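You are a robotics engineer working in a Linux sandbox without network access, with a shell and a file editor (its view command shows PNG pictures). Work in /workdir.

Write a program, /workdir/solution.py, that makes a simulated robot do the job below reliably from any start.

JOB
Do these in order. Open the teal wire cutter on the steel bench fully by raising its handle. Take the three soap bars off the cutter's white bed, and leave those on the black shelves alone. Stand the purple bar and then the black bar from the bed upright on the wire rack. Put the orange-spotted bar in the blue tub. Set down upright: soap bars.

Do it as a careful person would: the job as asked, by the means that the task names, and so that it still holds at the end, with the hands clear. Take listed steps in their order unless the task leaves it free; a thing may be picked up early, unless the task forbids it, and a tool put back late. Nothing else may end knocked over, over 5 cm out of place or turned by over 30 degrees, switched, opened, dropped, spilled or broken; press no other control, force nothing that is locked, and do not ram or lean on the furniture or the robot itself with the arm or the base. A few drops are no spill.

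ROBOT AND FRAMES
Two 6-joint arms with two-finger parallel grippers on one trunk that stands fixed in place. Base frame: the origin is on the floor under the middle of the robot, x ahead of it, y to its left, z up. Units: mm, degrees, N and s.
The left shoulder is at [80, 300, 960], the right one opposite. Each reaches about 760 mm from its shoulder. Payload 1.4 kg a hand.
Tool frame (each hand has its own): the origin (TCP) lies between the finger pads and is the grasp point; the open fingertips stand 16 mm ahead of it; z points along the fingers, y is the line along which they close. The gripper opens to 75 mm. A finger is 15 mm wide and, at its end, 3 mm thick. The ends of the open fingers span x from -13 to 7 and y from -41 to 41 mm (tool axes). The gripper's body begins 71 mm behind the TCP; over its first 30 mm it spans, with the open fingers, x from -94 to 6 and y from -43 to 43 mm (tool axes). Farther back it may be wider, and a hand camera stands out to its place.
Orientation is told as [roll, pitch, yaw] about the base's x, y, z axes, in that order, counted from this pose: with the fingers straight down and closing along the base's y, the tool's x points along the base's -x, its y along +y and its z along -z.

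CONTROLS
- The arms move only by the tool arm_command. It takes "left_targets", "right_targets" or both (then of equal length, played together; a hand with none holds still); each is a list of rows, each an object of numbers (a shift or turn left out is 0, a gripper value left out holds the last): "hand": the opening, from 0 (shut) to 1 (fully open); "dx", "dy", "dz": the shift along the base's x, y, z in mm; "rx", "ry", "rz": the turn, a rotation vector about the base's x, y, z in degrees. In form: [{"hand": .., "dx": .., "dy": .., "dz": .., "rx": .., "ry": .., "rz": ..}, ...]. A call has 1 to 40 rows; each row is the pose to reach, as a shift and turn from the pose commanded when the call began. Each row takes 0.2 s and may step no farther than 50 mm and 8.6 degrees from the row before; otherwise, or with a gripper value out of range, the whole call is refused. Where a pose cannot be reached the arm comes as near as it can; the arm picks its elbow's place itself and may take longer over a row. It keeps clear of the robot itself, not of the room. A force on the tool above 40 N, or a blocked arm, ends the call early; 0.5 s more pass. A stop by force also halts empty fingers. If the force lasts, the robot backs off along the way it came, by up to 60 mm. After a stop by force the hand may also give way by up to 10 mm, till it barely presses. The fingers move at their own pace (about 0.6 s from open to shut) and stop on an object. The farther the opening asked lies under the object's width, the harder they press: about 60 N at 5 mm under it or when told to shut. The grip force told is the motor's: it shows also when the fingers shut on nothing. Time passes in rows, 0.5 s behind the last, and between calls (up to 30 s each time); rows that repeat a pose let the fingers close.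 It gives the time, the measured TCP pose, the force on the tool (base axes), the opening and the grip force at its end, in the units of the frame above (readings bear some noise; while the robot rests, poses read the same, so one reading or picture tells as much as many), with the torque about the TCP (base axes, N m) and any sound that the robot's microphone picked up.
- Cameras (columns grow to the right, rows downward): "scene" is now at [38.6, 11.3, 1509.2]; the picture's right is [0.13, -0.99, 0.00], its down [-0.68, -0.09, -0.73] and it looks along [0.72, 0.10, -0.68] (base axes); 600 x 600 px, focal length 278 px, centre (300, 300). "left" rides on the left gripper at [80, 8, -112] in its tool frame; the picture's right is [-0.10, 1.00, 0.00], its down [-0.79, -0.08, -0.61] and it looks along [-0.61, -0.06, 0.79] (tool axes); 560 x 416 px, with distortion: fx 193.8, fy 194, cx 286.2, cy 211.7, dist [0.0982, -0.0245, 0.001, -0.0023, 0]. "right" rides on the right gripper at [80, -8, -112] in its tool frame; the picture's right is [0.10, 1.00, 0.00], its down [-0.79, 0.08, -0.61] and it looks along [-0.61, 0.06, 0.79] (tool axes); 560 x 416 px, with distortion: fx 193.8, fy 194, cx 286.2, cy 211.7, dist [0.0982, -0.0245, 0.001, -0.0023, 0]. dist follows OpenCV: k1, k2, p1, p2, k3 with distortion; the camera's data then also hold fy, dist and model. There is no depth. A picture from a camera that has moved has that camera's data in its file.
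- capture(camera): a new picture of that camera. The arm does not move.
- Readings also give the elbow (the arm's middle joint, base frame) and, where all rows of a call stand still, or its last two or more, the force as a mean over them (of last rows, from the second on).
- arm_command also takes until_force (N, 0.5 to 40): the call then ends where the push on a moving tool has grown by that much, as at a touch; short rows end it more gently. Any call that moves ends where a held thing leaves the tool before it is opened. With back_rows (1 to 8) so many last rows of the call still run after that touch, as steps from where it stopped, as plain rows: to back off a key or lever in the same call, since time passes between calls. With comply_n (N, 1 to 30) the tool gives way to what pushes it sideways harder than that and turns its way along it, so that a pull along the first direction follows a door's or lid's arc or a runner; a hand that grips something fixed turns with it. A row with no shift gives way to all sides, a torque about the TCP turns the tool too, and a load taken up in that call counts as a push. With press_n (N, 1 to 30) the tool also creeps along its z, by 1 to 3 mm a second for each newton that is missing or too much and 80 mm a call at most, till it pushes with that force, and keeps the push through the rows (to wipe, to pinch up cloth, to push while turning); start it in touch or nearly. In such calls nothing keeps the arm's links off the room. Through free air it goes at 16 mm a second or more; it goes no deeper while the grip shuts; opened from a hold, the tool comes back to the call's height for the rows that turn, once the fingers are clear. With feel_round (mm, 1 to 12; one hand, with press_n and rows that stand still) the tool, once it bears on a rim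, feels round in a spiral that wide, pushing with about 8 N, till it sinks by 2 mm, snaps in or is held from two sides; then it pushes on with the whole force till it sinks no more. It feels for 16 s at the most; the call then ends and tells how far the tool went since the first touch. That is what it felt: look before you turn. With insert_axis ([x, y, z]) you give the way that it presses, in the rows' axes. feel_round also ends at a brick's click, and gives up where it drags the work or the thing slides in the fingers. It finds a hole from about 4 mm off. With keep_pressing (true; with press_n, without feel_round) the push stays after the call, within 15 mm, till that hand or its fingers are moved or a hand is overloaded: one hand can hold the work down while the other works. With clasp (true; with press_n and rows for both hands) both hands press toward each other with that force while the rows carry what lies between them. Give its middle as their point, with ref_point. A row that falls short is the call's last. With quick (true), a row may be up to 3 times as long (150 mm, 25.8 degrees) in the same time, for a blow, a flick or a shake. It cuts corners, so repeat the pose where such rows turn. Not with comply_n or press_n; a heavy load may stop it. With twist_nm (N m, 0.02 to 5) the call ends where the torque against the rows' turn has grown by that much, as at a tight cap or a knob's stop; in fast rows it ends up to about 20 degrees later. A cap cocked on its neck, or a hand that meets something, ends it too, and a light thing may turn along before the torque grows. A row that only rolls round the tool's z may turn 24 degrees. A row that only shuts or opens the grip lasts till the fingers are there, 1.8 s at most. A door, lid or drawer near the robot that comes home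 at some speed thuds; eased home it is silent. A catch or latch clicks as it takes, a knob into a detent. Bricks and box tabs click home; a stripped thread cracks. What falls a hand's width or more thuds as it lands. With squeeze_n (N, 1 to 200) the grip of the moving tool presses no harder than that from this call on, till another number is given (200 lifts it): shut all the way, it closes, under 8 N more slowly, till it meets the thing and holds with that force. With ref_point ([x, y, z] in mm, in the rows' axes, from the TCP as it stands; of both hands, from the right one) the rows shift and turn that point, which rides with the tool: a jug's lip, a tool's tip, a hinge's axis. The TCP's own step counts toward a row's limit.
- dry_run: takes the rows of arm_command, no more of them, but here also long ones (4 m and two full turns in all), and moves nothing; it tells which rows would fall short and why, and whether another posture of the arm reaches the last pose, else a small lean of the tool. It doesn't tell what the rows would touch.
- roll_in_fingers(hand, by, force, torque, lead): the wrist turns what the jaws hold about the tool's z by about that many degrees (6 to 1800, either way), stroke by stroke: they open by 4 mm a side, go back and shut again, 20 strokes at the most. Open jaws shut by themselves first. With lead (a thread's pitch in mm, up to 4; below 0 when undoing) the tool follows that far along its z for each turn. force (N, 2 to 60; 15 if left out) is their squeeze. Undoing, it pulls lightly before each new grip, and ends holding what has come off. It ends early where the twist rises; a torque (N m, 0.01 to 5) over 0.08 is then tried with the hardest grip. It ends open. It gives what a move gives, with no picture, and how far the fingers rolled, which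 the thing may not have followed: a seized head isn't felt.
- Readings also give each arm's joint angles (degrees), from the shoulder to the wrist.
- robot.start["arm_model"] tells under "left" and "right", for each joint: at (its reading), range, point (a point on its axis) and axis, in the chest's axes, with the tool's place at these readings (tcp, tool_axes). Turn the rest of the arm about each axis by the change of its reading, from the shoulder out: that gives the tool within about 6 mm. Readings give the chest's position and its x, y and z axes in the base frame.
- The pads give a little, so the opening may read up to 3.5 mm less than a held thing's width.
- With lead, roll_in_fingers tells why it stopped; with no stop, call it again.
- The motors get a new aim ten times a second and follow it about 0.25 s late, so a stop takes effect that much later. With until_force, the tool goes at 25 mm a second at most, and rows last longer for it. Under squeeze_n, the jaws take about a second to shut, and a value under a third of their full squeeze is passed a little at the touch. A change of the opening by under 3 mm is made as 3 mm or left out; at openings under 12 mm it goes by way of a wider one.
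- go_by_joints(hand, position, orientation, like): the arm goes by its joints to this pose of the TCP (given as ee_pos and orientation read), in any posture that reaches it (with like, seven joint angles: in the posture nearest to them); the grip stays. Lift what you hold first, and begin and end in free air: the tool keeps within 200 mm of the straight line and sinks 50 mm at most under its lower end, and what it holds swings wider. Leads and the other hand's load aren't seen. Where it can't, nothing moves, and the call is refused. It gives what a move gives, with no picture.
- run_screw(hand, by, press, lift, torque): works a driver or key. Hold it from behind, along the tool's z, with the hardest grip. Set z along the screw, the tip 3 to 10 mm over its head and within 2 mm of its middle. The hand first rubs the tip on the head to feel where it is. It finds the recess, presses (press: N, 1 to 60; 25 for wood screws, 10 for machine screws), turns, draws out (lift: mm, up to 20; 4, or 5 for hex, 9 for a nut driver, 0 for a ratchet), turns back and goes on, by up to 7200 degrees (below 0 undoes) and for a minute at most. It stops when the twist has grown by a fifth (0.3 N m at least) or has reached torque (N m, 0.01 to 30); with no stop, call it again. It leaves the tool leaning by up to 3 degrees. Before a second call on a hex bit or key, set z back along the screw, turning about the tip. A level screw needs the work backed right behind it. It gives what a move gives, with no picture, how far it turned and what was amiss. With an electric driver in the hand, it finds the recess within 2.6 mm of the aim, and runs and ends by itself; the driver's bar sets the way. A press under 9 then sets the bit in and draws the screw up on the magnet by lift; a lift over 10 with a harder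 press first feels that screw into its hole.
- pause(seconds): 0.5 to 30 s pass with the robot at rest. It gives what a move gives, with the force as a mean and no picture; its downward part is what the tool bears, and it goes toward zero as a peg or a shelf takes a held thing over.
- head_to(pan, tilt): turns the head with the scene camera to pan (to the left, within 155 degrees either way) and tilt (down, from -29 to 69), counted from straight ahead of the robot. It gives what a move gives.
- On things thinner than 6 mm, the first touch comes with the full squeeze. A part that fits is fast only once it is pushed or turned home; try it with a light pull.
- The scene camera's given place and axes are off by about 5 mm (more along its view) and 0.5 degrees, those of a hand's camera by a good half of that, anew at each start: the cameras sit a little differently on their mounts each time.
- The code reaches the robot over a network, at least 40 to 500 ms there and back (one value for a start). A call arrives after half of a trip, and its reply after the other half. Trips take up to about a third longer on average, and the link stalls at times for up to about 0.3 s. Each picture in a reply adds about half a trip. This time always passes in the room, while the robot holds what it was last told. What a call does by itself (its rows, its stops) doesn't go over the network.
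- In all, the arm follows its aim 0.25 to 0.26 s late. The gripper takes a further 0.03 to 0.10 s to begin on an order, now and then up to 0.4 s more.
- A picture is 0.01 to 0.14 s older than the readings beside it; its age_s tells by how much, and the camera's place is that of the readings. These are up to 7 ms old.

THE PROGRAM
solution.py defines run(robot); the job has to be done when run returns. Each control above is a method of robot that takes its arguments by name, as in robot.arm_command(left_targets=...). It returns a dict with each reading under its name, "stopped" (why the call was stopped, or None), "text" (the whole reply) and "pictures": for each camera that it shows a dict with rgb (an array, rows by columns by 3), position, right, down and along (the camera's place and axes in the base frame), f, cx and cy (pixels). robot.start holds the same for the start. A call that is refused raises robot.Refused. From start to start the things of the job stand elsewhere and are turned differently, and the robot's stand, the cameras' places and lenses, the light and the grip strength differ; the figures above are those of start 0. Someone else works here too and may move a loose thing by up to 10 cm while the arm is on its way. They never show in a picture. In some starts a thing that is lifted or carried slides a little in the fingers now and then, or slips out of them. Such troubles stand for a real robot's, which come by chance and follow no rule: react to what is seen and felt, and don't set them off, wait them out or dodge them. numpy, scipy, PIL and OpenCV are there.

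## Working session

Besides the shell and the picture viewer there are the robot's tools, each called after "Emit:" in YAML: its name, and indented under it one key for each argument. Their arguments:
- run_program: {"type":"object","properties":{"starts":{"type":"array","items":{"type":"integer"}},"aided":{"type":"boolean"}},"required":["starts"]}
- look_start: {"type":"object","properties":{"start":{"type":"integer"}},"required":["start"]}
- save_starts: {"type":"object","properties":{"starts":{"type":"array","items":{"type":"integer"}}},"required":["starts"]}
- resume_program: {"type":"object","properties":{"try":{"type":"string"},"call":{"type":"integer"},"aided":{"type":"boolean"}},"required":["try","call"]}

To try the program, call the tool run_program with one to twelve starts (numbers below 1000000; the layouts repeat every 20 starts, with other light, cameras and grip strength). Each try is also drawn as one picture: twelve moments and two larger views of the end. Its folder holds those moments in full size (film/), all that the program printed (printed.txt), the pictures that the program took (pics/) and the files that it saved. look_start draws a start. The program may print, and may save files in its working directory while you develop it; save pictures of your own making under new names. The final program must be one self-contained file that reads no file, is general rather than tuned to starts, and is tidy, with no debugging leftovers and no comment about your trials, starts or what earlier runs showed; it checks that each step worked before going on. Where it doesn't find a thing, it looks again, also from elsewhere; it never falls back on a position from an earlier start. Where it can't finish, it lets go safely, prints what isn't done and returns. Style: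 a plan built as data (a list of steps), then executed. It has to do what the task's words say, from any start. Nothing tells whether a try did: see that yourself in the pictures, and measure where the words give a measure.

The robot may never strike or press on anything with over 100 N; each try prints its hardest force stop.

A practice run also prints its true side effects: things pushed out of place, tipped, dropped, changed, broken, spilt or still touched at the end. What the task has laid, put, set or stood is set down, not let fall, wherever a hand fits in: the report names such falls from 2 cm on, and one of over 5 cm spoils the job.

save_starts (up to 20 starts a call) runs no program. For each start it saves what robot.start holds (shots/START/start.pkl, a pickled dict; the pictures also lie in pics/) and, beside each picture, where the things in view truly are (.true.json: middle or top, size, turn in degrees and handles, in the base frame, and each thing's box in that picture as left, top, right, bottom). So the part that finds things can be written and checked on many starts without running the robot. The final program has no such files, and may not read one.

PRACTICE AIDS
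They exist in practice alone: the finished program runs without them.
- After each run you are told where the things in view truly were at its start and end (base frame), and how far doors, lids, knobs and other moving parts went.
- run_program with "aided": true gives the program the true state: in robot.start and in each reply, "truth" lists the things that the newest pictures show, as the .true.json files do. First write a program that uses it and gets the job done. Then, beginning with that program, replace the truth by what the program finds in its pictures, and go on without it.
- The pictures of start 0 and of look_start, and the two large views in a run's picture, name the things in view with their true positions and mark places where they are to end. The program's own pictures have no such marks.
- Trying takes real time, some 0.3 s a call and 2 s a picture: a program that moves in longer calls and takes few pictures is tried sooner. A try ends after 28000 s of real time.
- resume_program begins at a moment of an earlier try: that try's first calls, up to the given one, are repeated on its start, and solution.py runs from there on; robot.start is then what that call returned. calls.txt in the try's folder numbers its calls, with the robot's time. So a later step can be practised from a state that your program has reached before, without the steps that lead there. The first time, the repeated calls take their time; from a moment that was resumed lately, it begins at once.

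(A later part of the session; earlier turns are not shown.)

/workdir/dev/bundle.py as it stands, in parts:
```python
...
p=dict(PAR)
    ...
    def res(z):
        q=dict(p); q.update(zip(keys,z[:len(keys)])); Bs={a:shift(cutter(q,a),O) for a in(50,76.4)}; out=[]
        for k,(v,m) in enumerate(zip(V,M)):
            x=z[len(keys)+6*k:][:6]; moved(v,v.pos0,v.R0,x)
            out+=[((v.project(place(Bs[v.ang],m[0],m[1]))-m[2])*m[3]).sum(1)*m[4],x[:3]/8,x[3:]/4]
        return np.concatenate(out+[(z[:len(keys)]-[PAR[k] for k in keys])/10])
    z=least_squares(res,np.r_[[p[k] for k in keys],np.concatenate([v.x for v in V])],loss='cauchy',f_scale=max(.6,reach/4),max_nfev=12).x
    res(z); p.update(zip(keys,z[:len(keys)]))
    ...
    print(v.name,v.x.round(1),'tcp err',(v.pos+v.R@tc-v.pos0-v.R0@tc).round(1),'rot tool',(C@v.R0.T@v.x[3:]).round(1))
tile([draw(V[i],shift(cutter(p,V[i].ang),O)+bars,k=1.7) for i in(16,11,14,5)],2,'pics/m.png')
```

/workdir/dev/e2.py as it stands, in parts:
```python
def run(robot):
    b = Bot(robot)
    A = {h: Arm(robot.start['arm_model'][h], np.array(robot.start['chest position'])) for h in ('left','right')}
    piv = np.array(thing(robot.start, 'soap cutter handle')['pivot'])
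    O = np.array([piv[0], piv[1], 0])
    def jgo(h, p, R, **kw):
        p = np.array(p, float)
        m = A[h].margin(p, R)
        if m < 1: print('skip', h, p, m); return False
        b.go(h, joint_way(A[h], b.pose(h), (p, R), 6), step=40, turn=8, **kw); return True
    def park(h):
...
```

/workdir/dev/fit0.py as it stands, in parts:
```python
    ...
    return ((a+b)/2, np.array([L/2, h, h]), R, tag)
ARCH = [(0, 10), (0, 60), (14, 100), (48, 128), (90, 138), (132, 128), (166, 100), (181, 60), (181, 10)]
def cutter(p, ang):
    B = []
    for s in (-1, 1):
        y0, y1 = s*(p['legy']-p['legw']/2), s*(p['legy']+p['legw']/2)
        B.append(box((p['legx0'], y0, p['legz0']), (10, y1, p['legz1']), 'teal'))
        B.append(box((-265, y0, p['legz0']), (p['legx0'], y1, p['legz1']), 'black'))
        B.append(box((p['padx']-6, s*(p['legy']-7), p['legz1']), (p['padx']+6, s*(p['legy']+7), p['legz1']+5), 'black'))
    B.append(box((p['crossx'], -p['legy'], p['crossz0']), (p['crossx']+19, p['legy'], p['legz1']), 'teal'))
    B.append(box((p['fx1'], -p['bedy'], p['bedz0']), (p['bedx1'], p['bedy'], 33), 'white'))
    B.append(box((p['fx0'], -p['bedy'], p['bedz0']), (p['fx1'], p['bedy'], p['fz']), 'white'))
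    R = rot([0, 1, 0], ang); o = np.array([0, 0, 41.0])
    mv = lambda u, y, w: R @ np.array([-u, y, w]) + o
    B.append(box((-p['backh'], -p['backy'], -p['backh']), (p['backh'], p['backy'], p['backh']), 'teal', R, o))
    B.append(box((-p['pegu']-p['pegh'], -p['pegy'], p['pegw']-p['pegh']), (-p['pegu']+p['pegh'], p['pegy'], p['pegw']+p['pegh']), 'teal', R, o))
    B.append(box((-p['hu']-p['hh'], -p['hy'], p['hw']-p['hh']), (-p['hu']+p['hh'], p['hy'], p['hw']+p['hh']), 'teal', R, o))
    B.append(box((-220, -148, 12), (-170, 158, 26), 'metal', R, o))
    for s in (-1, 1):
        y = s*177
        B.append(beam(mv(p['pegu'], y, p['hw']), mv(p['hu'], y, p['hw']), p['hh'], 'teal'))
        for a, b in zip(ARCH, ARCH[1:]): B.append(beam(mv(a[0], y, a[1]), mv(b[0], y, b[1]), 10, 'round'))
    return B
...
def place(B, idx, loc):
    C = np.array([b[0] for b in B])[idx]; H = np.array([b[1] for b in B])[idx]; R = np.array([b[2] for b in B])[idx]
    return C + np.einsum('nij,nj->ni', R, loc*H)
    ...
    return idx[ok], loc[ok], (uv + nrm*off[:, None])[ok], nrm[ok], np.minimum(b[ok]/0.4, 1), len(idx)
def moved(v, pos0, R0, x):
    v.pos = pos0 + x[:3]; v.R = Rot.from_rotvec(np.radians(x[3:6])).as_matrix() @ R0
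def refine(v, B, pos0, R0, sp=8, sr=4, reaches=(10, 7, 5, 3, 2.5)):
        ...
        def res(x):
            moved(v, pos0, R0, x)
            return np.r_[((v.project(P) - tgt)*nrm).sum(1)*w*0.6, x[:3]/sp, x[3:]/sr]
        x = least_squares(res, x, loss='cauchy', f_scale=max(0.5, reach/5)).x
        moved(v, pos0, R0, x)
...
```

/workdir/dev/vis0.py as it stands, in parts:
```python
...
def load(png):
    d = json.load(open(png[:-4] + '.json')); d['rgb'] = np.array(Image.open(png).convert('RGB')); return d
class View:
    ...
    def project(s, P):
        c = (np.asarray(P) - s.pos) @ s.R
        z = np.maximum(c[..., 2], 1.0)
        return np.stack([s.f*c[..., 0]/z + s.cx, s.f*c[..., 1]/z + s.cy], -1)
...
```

View /workdir/pics/m.png

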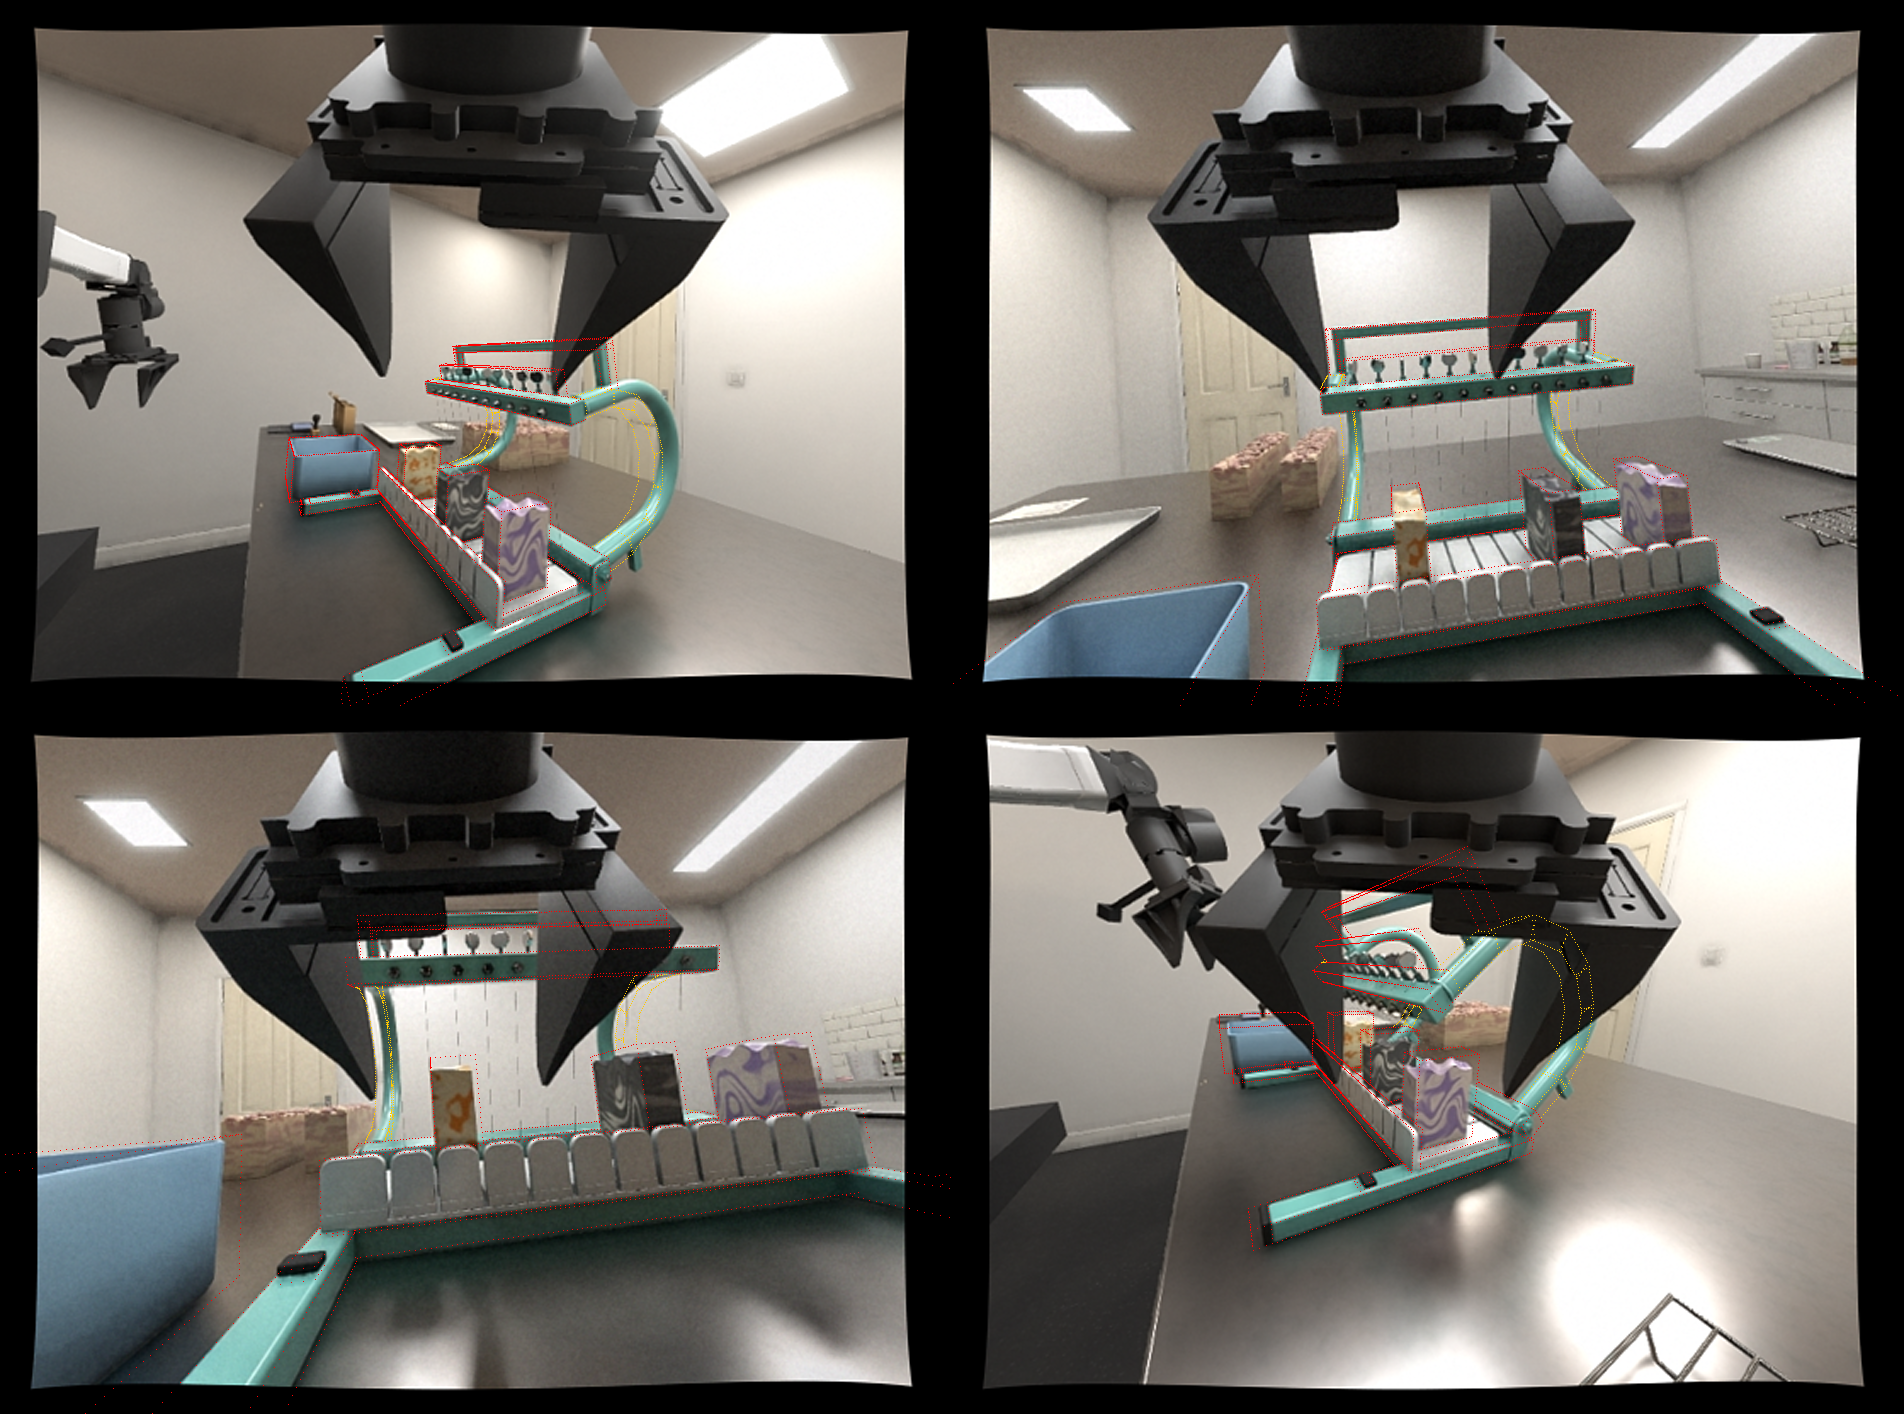

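```bash
cd /workdir && python3 - <<'E'
s=open('dev/fit0.py').read()
s=s.replace("""            return np.r_[((v.project(P) - tgt)*nrm).sum(1)*w*0.6, x[:3]/sp, x[3:]/sr]
        x = least_squares(res, x, loss='cauchy', f_scale=max(0.5, reach/5)).x""","""            return np.r_[soft(((v.project(P) - tgt)*nrm).sum(1), max(0.8, reach/3))*w*0.4, x[:3]/sp, x[3:]/sr]
        x = least_squares(res, x).x""")
s=s.replace("def moved(","def soft(e, c): return np.sign(e)*c*np.sqrt(np.log1p((e/c)**2))\ndef moved(")
s=s.replace("ARCH = [(0, 10), (0, 60), (14, 100), (48, 128), (90, 138), (132, 128), (166, 100), (181, 60), (181, 10)]","ARCH = [(0, 10), (0, 75), (12, 115), (45, 147), (90, 158), (135, 147), (168, 115), (180, 75), (180, 10)]")
s=s.replace("y = s*177","y = s*(p['hy']-p['hh'])")
open('dev/fit0.py','w').write(s)
s=open('dev/bundle.py').read()
s=s.replace("out+=[((v.project(place(Bs[v.ang],m[0],m[1]))-m[2])*m[3]).sum(1)*m[4],","out+=[soft(((v.project(place(Bs[v.ang],m[0],m[1]))-m[2])*m[3]).sum(1),max(.6,reach/4))*m[4]*.6,")
s=s.replace(",loss='cauchy',f_scale=max(.6,reach/4),max_nfev=12",",max_nfev=12")
s=s.replace("for i in(16,11,14,5)","for i in(2,3,18,5)")
open('dev/bundle.py','w').write(s)
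E
python3 dev/bundle.py >/dev/null; python3 dev/bundle.py
```

```text
{'legy': 175.1, 'legw': 25.4, 'legz0': 5.8, 'legz1': 21.8, 'legx0': -257.7, 'crossx': -138.0, 'crossz0': 9.2, 'bedx1': -18.0, 'bedy': 181.3, 'bedz0': 23.8, 'fx0': -137.7, 'fx1': -129.7, 'fz': 63.5, 'backh': 12.1, 'backy': 190.0, 'pegu': 179.7, 'pegw': 0.4, 'pegh': 11.8, 'pegy': 181.7, 'hu': 244.4, 'hw': 68.2, 'hh': 6.2, 'hy': 173.4, 'su': 215.0, 'sw': 52.0, 'padx': -180.0}
013_left [-0.3  3.3  1.  -1.2  1.5 -1.2] tcp err [-2.2 -0.7 -2. ] rot tool [1.7 1.5 0.5]
015_left [-0.3  2.1 -4.7  0.3  0.6 -1.5] tcp err [-0.5 -1.5 -6.1] rot tool [1.1 0.6 1.1]
018_left [-1.7  2.  -1.4  0.3  1.2 -2.1] tcp err [-2.1 -3.  -4.5] rot tool [1.6 1.3 1.4]
020_left [-0.7  0.3 -1.1 -1.9 -1.6 -0.5] tcp err [-0.4 -1.8  4.6] rot tool [ 0.3 -2.5  0.4]
031_right [-0.5 -9.8 -1.2  0.7  2.5  1.8] tcp err [-3.7 -5.3 -6.3] rot tool [-1.9  2.4 -0.8]
034_right [-1.1  1.4 -1.3  0.9  1.6  0.9] tcp err [-4.1  3.2 -1.3] rot tool [-2.   0.1  0.4]
023_left [ 0.2 -0.5 -2.4 -2.  -1.8 -0.3] tcp err [ 0.9 -2.2  3.7] rot tool [-0.2 -2.7  0.5]
012_right [-3.7 -3.2 -5.   1.7  0.8  1.3] tcp err [-6.3 -1.7 -2.4] rot tool [-2.  -1.   0.6]
021_left [ 2.9  4.3  1.4  2.1 -0.7 -2.2] tcp err [-0.8  1.1 -1.3] rot tool [-0.2 -2.2  2.2]
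026_left [ 4.8  3.9  1.9  2.2 -0.3 -2.6] tcp err [ 0.4  0.  -1.4] rot tool [ 0.  -2.6  2.2]
048_left [ 4.5  7.6  1.6  1.9 -0.3 -2.6] tcp err [ 0.1  3.9 -1.2] rot tool [-0.  -2.5  2. ]
051_left [-4.4  1.9 -2.3 -0.1  0.3 -2.2] tcp err [-4.8 -3.5 -3.1] rot tool [1.9 0.3 1.2]
054_left [-3.   2.4 -2.2 -0.3  0.9 -1.8] tcp err [-3.7 -1.9 -4.3] rot tool [1.5 0.9 1. ]
057_left [-1.6  2.  -1.   0.3  0.4 -2. ] tcp err [-1.9 -2.8 -2.1] rot tool [1.6 0.4 1.2]
059_left [-0.9  5.5 -2.1  0.1  0.1 -2.4] tcp err [-1.4 -0.4 -2.5] rot tool [2.  0.1 1.3]
062_left [-4.3  3.3 -2.1 -1.  -1.6 -1.8] tcp err [-6.9 -0.3  2.5] rot tool [ 1.5 -1.9  1. ]
070_right [-2.9 -4.2 -3.5  1.7  0.8  1.4] tcp err [-5.7 -2.5 -1. ] rot tool [-2.  -0.9  0.5]
075_right [ 3.1 -9.8 -0.3  1.1 -1.5  2.1] tcp err [ 3.2 -4.4  3.6] rot tool [-2.3 -1.5 -0.8]
077_right [ 5.8 -7.7 -1.4 -0.3 -0.5  3.2] tcp err [ 5.  -0.1 -0.1] rot tool [-2.6 -0.5 -1.9]
008_scene [ 5.8  0.3 -3.9 -0.2  0.5  0.1] tcp err [ 4.9  0.1 -4.9] rot tool [ 0.  -0.6 -0.2]
066_scene [-0.8 -1.1 -8.1 -0.1 -0.   0.1] tcp err [-0.8 -1.1 -8.1] rot tool [ 0.1  0.  -0.1]
006_scene [ 7.5 -0.6 -2.4 -0.1  0.7  0.1] tcp err [ 6.2 -0.5 -3.6] rot tool [ 0.  -0.7 -0.1]
```

View /workdir/pics/m.png

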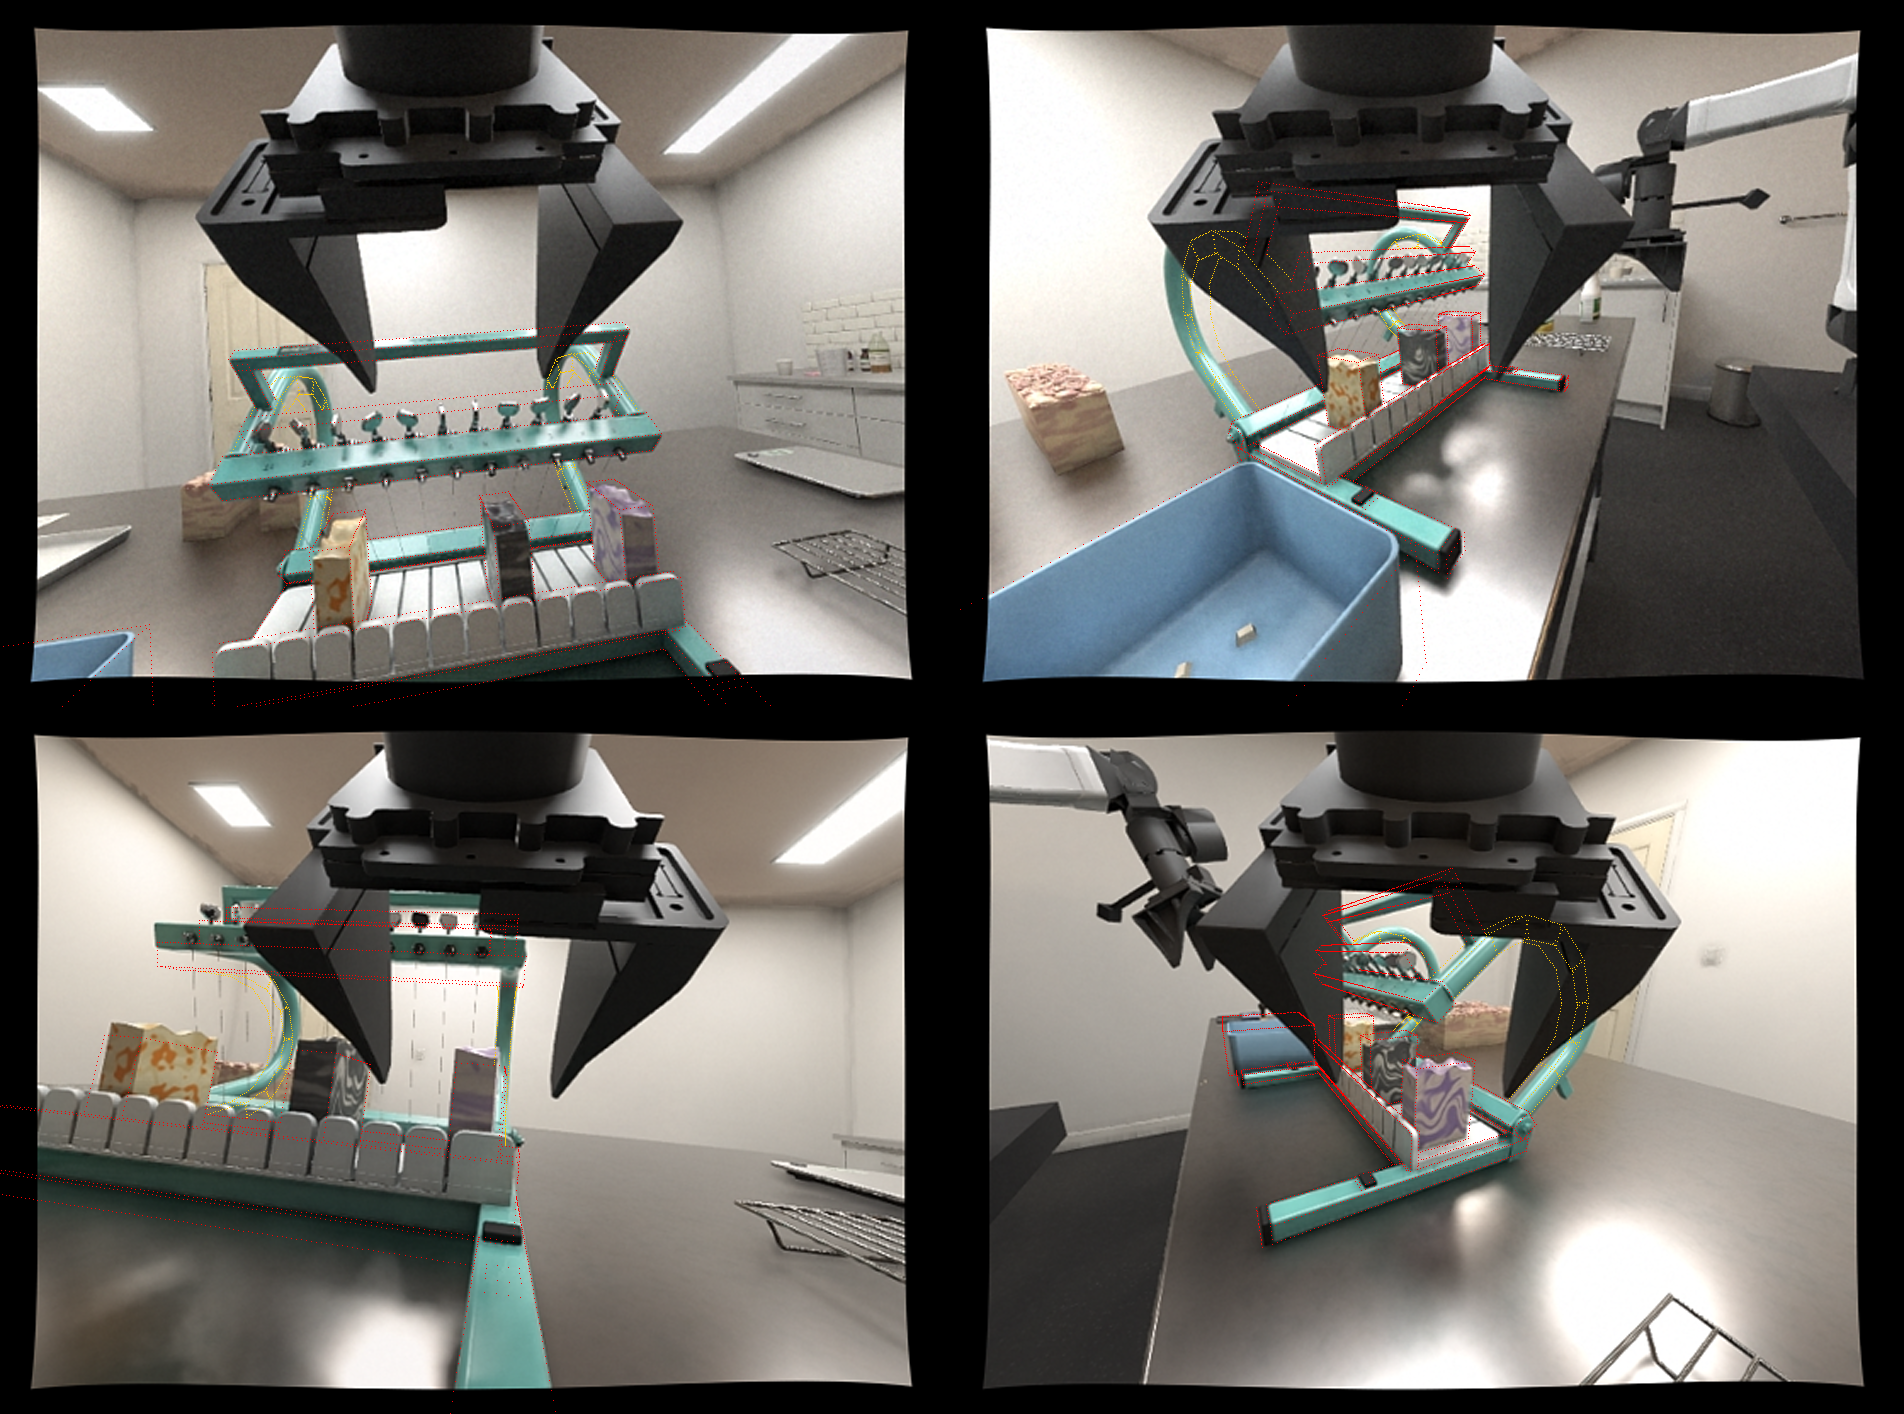

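```bash
mkdir -p /workdir/src && cd /workdir && cat > src/a_geom.py <<'E'
"""Open the soap cutter, stand two of its bars on the rack and the third in the tub.

Lengths are in mm, angles in degrees, and poses are 4 x 4 matrices in the base frame.
"""
import itertools
import math
from collections import namedtuple

import cv2
import numpy as np
from scipy.optimize import least_squares
from scipy.spatial.transform import Rotation

HANDS = ("left", "right")
UP = np.array([0.0, 0.0, 1.0])


class Trouble(Exception):
    """A step did not go as planned."""


# ---------------------------------------------------------------- poses and boxes

def frame(at=(0, 0, 0), axes=None):
    at = np.asarray(at, float)
    axes = np.eye(3) if axes is None else np.asarray(axes, float)
    pose = np.zeros(np.broadcast_shapes(at.shape[:-1], axes.shape[:-2]) + (4, 4))
    pose[..., :3, :3], pose[..., :3, 3], pose[..., 3, 3] = axes, at, 1
    return pose


def turn(vector):
    """The pose that turns by a rotation vector."""
    vector = np.radians(np.array(vector, float))
    axes = Rotation.from_rotvec(vector.reshape(-1, 3)).as_matrix()
    return frame(axes=axes.reshape(vector.shape[:-1] + (3, 3)))


def about(axis, angle):
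    return turn(np.multiply.outer(angle, np.eye(3)["xyz".index(axis)]))


def turn_between(a, b):
    """The rotation vector, in base axes, that takes pose a's axes to pose b's."""
    return np.degrees(Rotation.from_matrix(b[..., :3, :3] @ np.swapaxes(a[..., :3, :3], -1, -2)).as_rotvec())


def origin(pose):
    return pose[..., :3, 3]


def apply(pose, points):
    points = np.asarray(points, float)
    if points.ndim == 1:
        return pose[..., :3, :3] @ points + origin(pose)
    return points @ np.swapaxes(pose[..., :3, :3], -1, -2) + origin(pose)[..., None, :]


def shifted(pose, by):
    return frame(by) @ pose


def heading(pose):
    return np.degrees(np.arctan2(pose[..., 1, 0], pose[..., 0, 0]))


def norm(vectors):
    return np.linalg.norm(vectors, axis=-1)


def grid(*axes):
    return np.stack(np.meshgrid(*axes, indexing="ij"), -1).reshape(-1, len(axes)).astype(float)


def span(reach, step):
    """Evenly spaced values from -reach to reach, with 0 among them."""
    return np.arange(-(reach // step), reach // step + 0.5) * step


FINGERS_DOWN = frame(axes=np.diag([-1.0, 1.0, -1.0]))


def tool_pose(at, yaw, tilt, spin=0):
    """A tool that leans forward by tilt from straight down, then spins about its fingers."""
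    return frame(at) @ about("z", yaw) @ about("y", -np.asarray(tilt, float)) @ FINGERS_DOWN @ about("z", spin)


Box = namedtuple("Box", "pose half kind")
CORNERS = grid((-1, 1), (-1, 1), (-1, 1))


def box(pose, low, high, kind):
    low, high = np.array(low, float), np.array(high, float)
    return Box(pose @ frame((low + high) / 2), np.abs(high - low) / 2, kind)


def stack(boxes):
    return np.array([b.pose for b in boxes]), np.array([b.half for b in boxes])


def gap(boxes, points):
    """Each point's distance to the nearest box."""
    flat = points.reshape(-1, 3).astype(np.float32)
    nearest = np.full(len(flat), np.inf, np.float32)
    for b in boxes:
        local = (flat - origin(b.pose).astype(np.float32)) @ b.pose[:3, :3].astype(np.float32)
        beyond = np.maximum(np.abs(local) - b.half.astype(np.float32), 0)
        nearest = np.minimum(nearest, np.einsum("ij,ij->i", beyond, beyond))
    return np.sqrt(nearest).reshape(points.shape[:-1])


def cast(boxes, eye, rays):
    """The box that each ray meets first (-1 for none), and how far away."""
    first, depth = np.full(len(rays), -1), np.full(len(rays), np.inf)
    for n, b in enumerate(boxes):
        start = (eye - origin(b.pose)) @ b.pose[:3, :3]
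        way = (rays @ b.pose[:3, :3]).T + 1e-12
        a, c = ((-b.half - start)[:, None] / way, (b.half - start)[:, None] / way)
        enter, leave = np.minimum(a, c).max(0), np.maximum(a, c).min(0)
        hit = (enter <= leave) & (enter > 0) & (enter < depth)
        first[hit], depth[hit] = n, enter[hit]
    return first, depth


# ---------------------------------------------------------------- shapes of the things

BENCH_TOP = 890.0
BENCH_FRONT = -335.0                     # from the cutter's hinge
BED_TOP, HINGE_HEIGHT = 33.0, 41.0
HANDLE = np.array([-244.4, 0.0, 68.2])   # from the hinge, with the cutter shut
OPEN_ANGLE = 74.0
ARCH = [(0, 10), (0, 80), (-12, 122), (-45, 155), (-90, 166), (-135, 155), (-168, 122), (-180, 80), (-180, 10)]
BAR_HALF = np.array([31.5, 14.0, 41.0])
RACK_HALF, RACK_TOP, RACK_WIRES = np.array([125.0, 55.0]), 22.0, 7
TUB_HALF, TUB_RIM, TUB_FLOOR = 75.0, 80.0, 4.0


def hinge(cutter, angle):
    return cutter @ frame((0, 0, HINGE_HEIGHT)) @ about("y", angle)


def cutter_boxes(cutter, angle):
    """The cutter, from the point of the bench under the middle of its hinge."""
    lid = hinge(cutter, angle)
    parts = [
        box(cutter, (-138, -175, 7), (-113, 175, 22), "teal"),
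        box(cutter, (-130, -181, 23), (-19, 181, BED_TOP), "white"),
        box(cutter, (-138, -181, 23), (-130, 181, 63.5), "white"),
        box(lid, (-12, -187, -12), (12, 187, 12), "teal"),
        box(lid, (-192, -182, -12), (-168, 182, 12), "teal"),
        box(lid, HANDLE - (6.5, 174, 6.5), HANDLE + (6.5, 174, 6.5), "teal"),
        box(lid, (-220, -148, 12), (-170, 158, 26), "pegs"),
        box(lid, (-186, -142, -22), (-174, 153, -12), "wires"),
        box(lid, (-174, -138, -20), (-12, 149, -13), "wires"),
    ]
    for side in (-1, 1):
        parts += [
            box(cutter, (-258, side * 162.5, 6), (10, side * 187.5, 22), "teal"),
            box(cutter, (-265, side * 162.5, 4), (-258, side * 187.5, 22), "black"),
            box(cutter, (-186, side * 167, 22), (-174, side * 183, 27), "black"),
            box(lid, (-238, side * 161, 61.7), (-190, side * 174, 74.7), "teal"),
        ]
        for (x0, z0), (x1, z1) in zip(ARCH, ARCH[1:]):
            piece = lid @ frame((x0, side * 167, z0)) @ about("y", -math.degrees(math.atan2(z1 - z0, x1 - x0)))
            parts.append(box(piece, (0, -11, -11), (math.hypot(x1 - x0, z1 - z0), 11, 11), "arch"))
    return parts


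def tub_boxes(tub):
    return [box(tub @ about("z", a), (TUB_HALF - 8, -TUB_HALF, 0), (TUB_HALF, TUB_HALF, TUB_RIM), "tub")
            for a in (0, 90, 180, 270)]


def rack_box(rack):
    return box(rack, (*-RACK_HALF, 0), (*RACK_HALF, RACK_TOP), "rack")


STANCES = {"upright": np.eye(4), "flat": about("x", -90) @ about("y", 90), "on edge": about("y", 90)}


def bar_pose(x, y, support, yaw, stance="upright"):
    """A bar at rest. Its x runs along its width and its z to its top, which points to yaw where it lies."""
    lie = STANCES[stance]
    height = np.abs(lie[2, :3]) @ BAR_HALF
    return frame(np.stack(np.broadcast_arrays(x, y, support + height), -1)) @ about("z", yaw) @ lie


def bar_foot(bar):
    return origin(bar)[..., 2] - np.abs(bar[..., 2, :3]) @ BAR_HALF


def is_upright(bar):
    return bar[2, 2] > 0.9
E
cat > src/c_arm.py <<'E'


# ---------------------------------------------------------------- the arms

FULL_OPENING = 75.0
FINGER_BALLS = np.array([(-3, 2, 13, 5), (-12, 2, 6, 6), (-2, 3, 0, 6), (-20, 3, -4, 8), (-4, 6, -14, 9),
                         (-30, 5, -18, 10), (-8, 10, -30, 13), (-42, 8, -36, 14), (-10, 13, -55, 15),
                         (-44, 13, -57, 15)], float)
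HAND_BALLS = np.array([(x, y, -86, 17) for x in (-79, -44, -9) for y in (-28, 0, 28)]
                      + [(-44, 0, -115, 33), (-44, 0, -145, 33), (-75, 0, -166, 38),
                         (80, 0, -112, 19), (45, 0, -115, 8), (15, 0, -118, 8)], float)
BAR_BALLS = grid(np.linspace(-1, 1, 4), (-1, 1), np.linspace(-1, 1, 5)) * (BAR_HALF - 2)


class Arm:
    """Kinematics and bulk of one arm. A posture is (yaw, shoulder, elbow, pitch, swing, spin) in degrees."""

    def __init__(self, model, chest):
        point, axis = np.array(model["point"]) + chest, np.array(model["axis"])
        tool = frame(np.array(model["tcp"]) + chest, np.array(model["tool_axes"]).T)
        fingers = tool[:3, 2]
        wrist = point[6] + fingers * ((point[5] - point[6]) @ fingers)
        self.base = np.array([point[0, 0], point[0, 1], point[1, 2]])
        self.side = np.sign(self.base[1])
        self.lead = norm(point[1] - self.base)
        self.upper, self.fore = norm(point[3] - point[1]), norm(point[4] - point[3])
        self.link = norm(wrist - point[4])
        self.wrist = apply(np.linalg.inv(tool), wrist)
        real = [0, 1, 3, 4, 5, 6]
        sign = np.sign([axis[0, 2], 1, 1, 1, axis[5] @ tool[:3, 0], axis[6] @ fingers])
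        travel = (np.array(model["range"]) - np.array(model["at"])[:, None])[real]
        ends = self.solve(tool)[0][:, None] + sign[:, None] * travel
        self.low, self.high = ends.min(1), ends.max(1)

    def solve(self, tool):
        """The posture for a tool pose, and the length of arm to spare."""
        wrist = apply(tool, self.wrist) - self.base
        yaw = np.arctan2(wrist[..., 1], wrist[..., 0])
        out = np.stack([np.cos(yaw), np.sin(yaw), 0 * yaw], -1)
        x, z = tool[..., :3, 0], tool[..., :3, 2]
        pitch = (np.arctan2((z * out).sum(-1), z[..., 2]) + 1) % (2 * np.pi) - 1
        link = out * np.sin(pitch)[..., None] + UP * np.cos(pitch)[..., None]
        far = norm(wrist[..., :2]) - self.lead - self.link * np.sin(pitch)
        high = wrist[..., 2] - self.link * np.cos(pitch)
        length = np.hypot(far, high)
        elbow = np.arccos(np.clip((length ** 2 - self.upper ** 2 - self.fore ** 2) / (2 * self.upper * self.fore), -1, 1))
        shoulder = np.arctan2(far, high) - np.arctan2(self.fore * np.sin(elbow), self.upper + self.fore * np.cos(elbow))
        pin = np.cross(np.cross(UP, out), link)
        swing = np.arctan2((np.cross(link, z) * pin).sum(-1), (link * z).sum(-1))
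        spin = np.arctan2((np.cross(pin, x) * z).sum(-1), (pin * x).sum(-1))
        posture = np.stack([yaw, shoulder, elbow, pitch - shoulder - elbow, swing, spin], -1)
        return np.degrees(posture), self.upper + self.fore - length

    def margin(self, tool):
        """How far a pose is from being out of reach, in degrees of a joint or mm of length."""
        posture, spare = self.solve(tool)
        joints = np.minimum(posture - self.low, self.high - posture)
        return np.minimum(np.minimum(joints.min(-1), spare), 70 - np.abs(posture[..., 4]))

    def joints(self, posture):
        """Shoulder, elbow, wrist pitch joint and wrist centre."""
        q = np.radians(posture)
        out = np.stack([np.cos(q[..., 0]), np.sin(q[..., 0]), 0 * q[..., 0]], -1)
        points = [self.base + self.lead * out]
        for length, lean in zip((self.upper, self.fore, self.link), np.moveaxis(np.cumsum(q[..., 1:4], -1), -1, 0)):
            points.append(points[-1] + length * (out * np.sin(lean)[..., None] + UP * np.cos(lean)[..., None]))
        return points

    def forward(self, posture):
        q = np.moveaxis(np.asarray(posture, float), -1, 0)
        axes = about("z", q[0]) @ about("y", q[1] + q[2] + q[3]) @ about("x", q[4]) @ about("z", q[5])
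        return frame(self.joints(posture)[3]) @ axes @ frame(-self.wrist)

    def balls(self, tool, opening):
        """Centres and radii of balls that fill the arm and its hand."""
        finger = FINGER_BALLS + (0, opening / 2, 0, 0)
        hand = np.vstack([finger, finger * (1, -1, 1, 1), HAND_BALLS])
        shoulder, elbow, pitch, wrist = self.joints(self.solve(tool)[0])
        links = [(wrist, 36), ((wrist + pitch) / 2, 40)]
        links += [(pitch + (elbow - pitch) * t, 42) for t in np.linspace(0, 1, 7)]
        links += [(elbow + (shoulder - elbow) * t, 50) for t in np.linspace(0, 1, 6)]
        centres = np.concatenate([apply(tool, hand[:, :3]), np.stack([c for c, _ in links], -2)], -2)
        return centres, np.r_[hand[:, 3], [r for _, r in links]]

    def clearance(self, tool, boxes, opening=FULL_OPENING, held=None):
        """The least gap between the arm, with a bar held at this pose in the tool, and the boxes."""
        centres, radii = self.balls(tool, opening)
        least = (gap(boxes, centres) - radii).min(-1)
        if held is not None:
            least = np.minimum(least, gap(boxes, apply(tool @ held, BAR_BALLS)).min(-1) - 2)
        return least

    def rest(self):
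        """Folded and turned outward, out of the scene camera's way."""
        return self.forward(np.array([self.side * 80.0, -5, 85, 80, 0, 0]))

    def sweep(self, postures):
        """Tool poses along straight lines in joint space."""
        legs = [np.linspace(a, b, 2 + int(np.abs(b - a).max() / 2))[1:] for a, b in zip(postures, postures[1:])]
        return self.forward(np.concatenate([postures[:1]] + legs))

    def route(self, start, goal, boxes, opening=FULL_OPENING, held=None):
        """Tool poses from start to goal that keep clear of the boxes, or None."""
        ends = np.array([start, goal])
        a, b = np.clip(self.solve(ends)[0], self.low + 1, self.high - 1)
        at_ends = self.clearance(ends, boxes, opening, held)
        random = np.random.default_rng(0)
        spread = random.normal(size=(500, 6)) * (12, 22, 22, 22, 12, 8) * random.uniform(0.2, 1.3, (500, 1))
        vias = np.clip(a + (b - a) * random.uniform(0, 1, (500, 1)) + spread, self.low + 4, self.high - 4)
        vias = vias[self.margin(self.forward(vias)) > 3]
        vias = vias[np.argsort(norm(vias - a) + norm(vias - b))]
        room = self.clearance(self.forward(vias), boxes, opening, held)
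        for wanted in (28, 14):
            free = vias[room > wanted]
            lines = [[a, b]] + [[a, via, b] for via in free[:: max(1, len(free) // 40)]]
            lines += [[a, one, two, b] for one, two in zip(free[np.argsort(norm(free - a))][:15],
                                                           free[np.argsort(norm(free - b))][:15])]
            for line in lines:
                way = self.sweep(np.array(line))
                from_ends = norm(origin(way)[:, None] - origin(ends))
                needed = np.minimum(wanted, (at_ends - 3 + 0.15 * from_ends).min(1))
                if (self.clearance(way, boxes, opening, held) >= needed).all():
                    return np.concatenate([way[:-1], goal[None]])
        return None


def straight(*poses):
    """Tool poses along straight lines through the given ones."""
    way = [poses[0][None]]
    for a, b in zip(poses, poses[1:]):
        vector = turn_between(a, b)
        t = np.linspace(0, 1, 2 + int(max(norm(origin(b) - origin(a)) / 8, norm(vector) / 3)))[1:, None]
        way.append(frame(origin(a) + t * (origin(b) - origin(a))) @ turn(t * vector) @ frame(axes=a[:3, :3]))
    return np.concatenate(way)


class Body:
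    """The robot, its latest readings and the poses that its hands were last sent to."""

    def __init__(self, robot):
        self.robot, self.reading = robot, robot.start
        chest = np.array(robot.start["chest position"], float)
        self.arms = {hand: Arm(robot.start["arm_model"][hand], chest) for hand in HANDS}
        self.aim = {hand: self.pose(hand) for hand in HANDS}

    def pose(self, hand):
        axes = Rotation.from_euler("xyz", self.reading[hand + "_orientation"], degrees=True).as_matrix()
        return frame(self.reading[hand + "_ee_pos"], axes) @ FINGERS_DOWN

    def opening(self, hand):
        return self.reading[hand + "_grip_width"]

    def send(self, hand, poses, opening=None, **options):
        """Play poses as rows of one call. Returns why it was cut short, or None."""
        aim = self.aim[hand]
        steps = np.hstack([origin(poses) - origin(aim), turn_between(aim, poses)])
        rows = [dict(zip(("dx", "dy", "dz", "rx", "ry", "rz"), step.tolist())) for step in steps]
        if opening is not None:
            rows = [dict(row, hand=float(opening / FULL_OPENING)) for row in rows]
        self.reading = self.robot.arm_command(**{hand + "_targets": rows}, **options)
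        short = any(key.startswith(hand + " hand out of reach") for key in self.reading)
        cut = self.reading["stopped"] or ("out of reach" if short else None)
        self.aim[hand] = self.pose(hand) if cut else poses[-1]
        return cut

    def follow(self, hand, way, pace, opening=None, **options):
        """Go along a way at up to pace mm a row, easing in and out."""
        way = np.concatenate([self.aim[hand][None], way[1:]])
        turns = turn_between(way[:-1], way[1:])
        effort = np.maximum(norm(np.diff(origin(way), axis=0)) / pace, norm(turns) / min(7.5, 0.3 * pace))
        marks = np.r_[0, np.cumsum(effort + 1e-6)]
        count = math.ceil(marks[-1] + 1.5)
        ramp = np.minimum(np.minimum(np.arange(count) + 1, count - np.arange(count)) / 2, 1)
        at = np.interp(np.cumsum(ramp) / ramp.sum() * marks[-1], marks, np.arange(len(way)))
        leg = np.minimum(at.astype(int), len(way) - 2)
        t = (at - leg)[:, None]
        poses = (frame(origin(way[leg]) * (1 - t) + origin(way[leg + 1]) * t) @ turn(t * turns[leg])
                 @ frame(axes=way[leg, :3, :3]))
        for part in np.array_split(poses, math.ceil(count / 40)):
            cut = self.send(hand, part, opening, **options)
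            if cut:
                return cut
        return None

    def line(self, hand, *poses, pace=12, **options):
        return self.follow(hand, straight(self.aim[hand], *poses), pace, **options)

    def grip(self, hand, opening, **options):
        return self.send(hand, np.array([self.aim[hand]] * 2), opening, **options)

    def learn_sag(self, hand, share=0.5):
        """In free air: take a share of the gap between aim and reading as a lasting offset."""
        aim, now = self.aim[hand], self.pose(hand)
        self.aim[hand] = (frame(origin(aim) + share * (origin(now) - origin(aim)))
                          @ turn(share * turn_between(aim, now)) @ frame(axes=aim[:3, :3]))
E
cat > /tmp/t.py <<'E'
exec(open('src/a_geom.py').read()); exec(open('src/c_arm.py').read())
import pickle,time
st=pickle.load(open('shots/9/start.pkl','rb'))
rng=np.random.default_rng(0)
for h in HANDS:
    A=Arm(st['arm_model'][h],np.array(st['chest position']))
    print(A.low.round(),A.high.round())
    q=rng.uniform((-60,0,30,-80,-60,-100),(60,70,120,30,60,100),(100,6))
    print(np.abs(A.solve(A.forward(q))[0]-q).max(), origin(A.rest()), A.margin(A.rest()))
    B=cutter_boxes(frame((700,100,890)),50)
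    t=time.time(); w=A.route(A.rest(),tool_pose((520,0,1020),0,60),B); print(len(w),time.time()-t)
print(bar_pose(1,2,0,0,'flat').round(2),bar_pose(1,2,0,0,'on edge').round(2))
E
python3 /tmp/t.py
```

```text
[-173.  -88.  -12.  -74.  -88. -118.] [148. 118. 161. 102.  88. 118.]
1.2079226507921703e-13 [ 109.58968951  581.95723545 1026.0968318 ] 21.7624842336713
63 0.05395984649658203
[-148.  -88.  -12.  -74.  -88. -118.] [173. 118. 161. 102.  88. 118.]
1.1723955140041653e-13 [ 109.59402788 -581.91137043 1026.17739856] 21.73694767289085
71 0.11199331283569336
[[ 0.  0.  1.  1.]
 [-1.  0.  0.  2.]
 [-0. -1.  0. 14.]
 [ 0.  0.  0.  1.]] [[ 0.   0.   1.   1. ]
 [ 0.   1.   0.   2. ]
 [-1.   0.   0.  31.5]
 [ 0.   0.   0.   1. ]]
```

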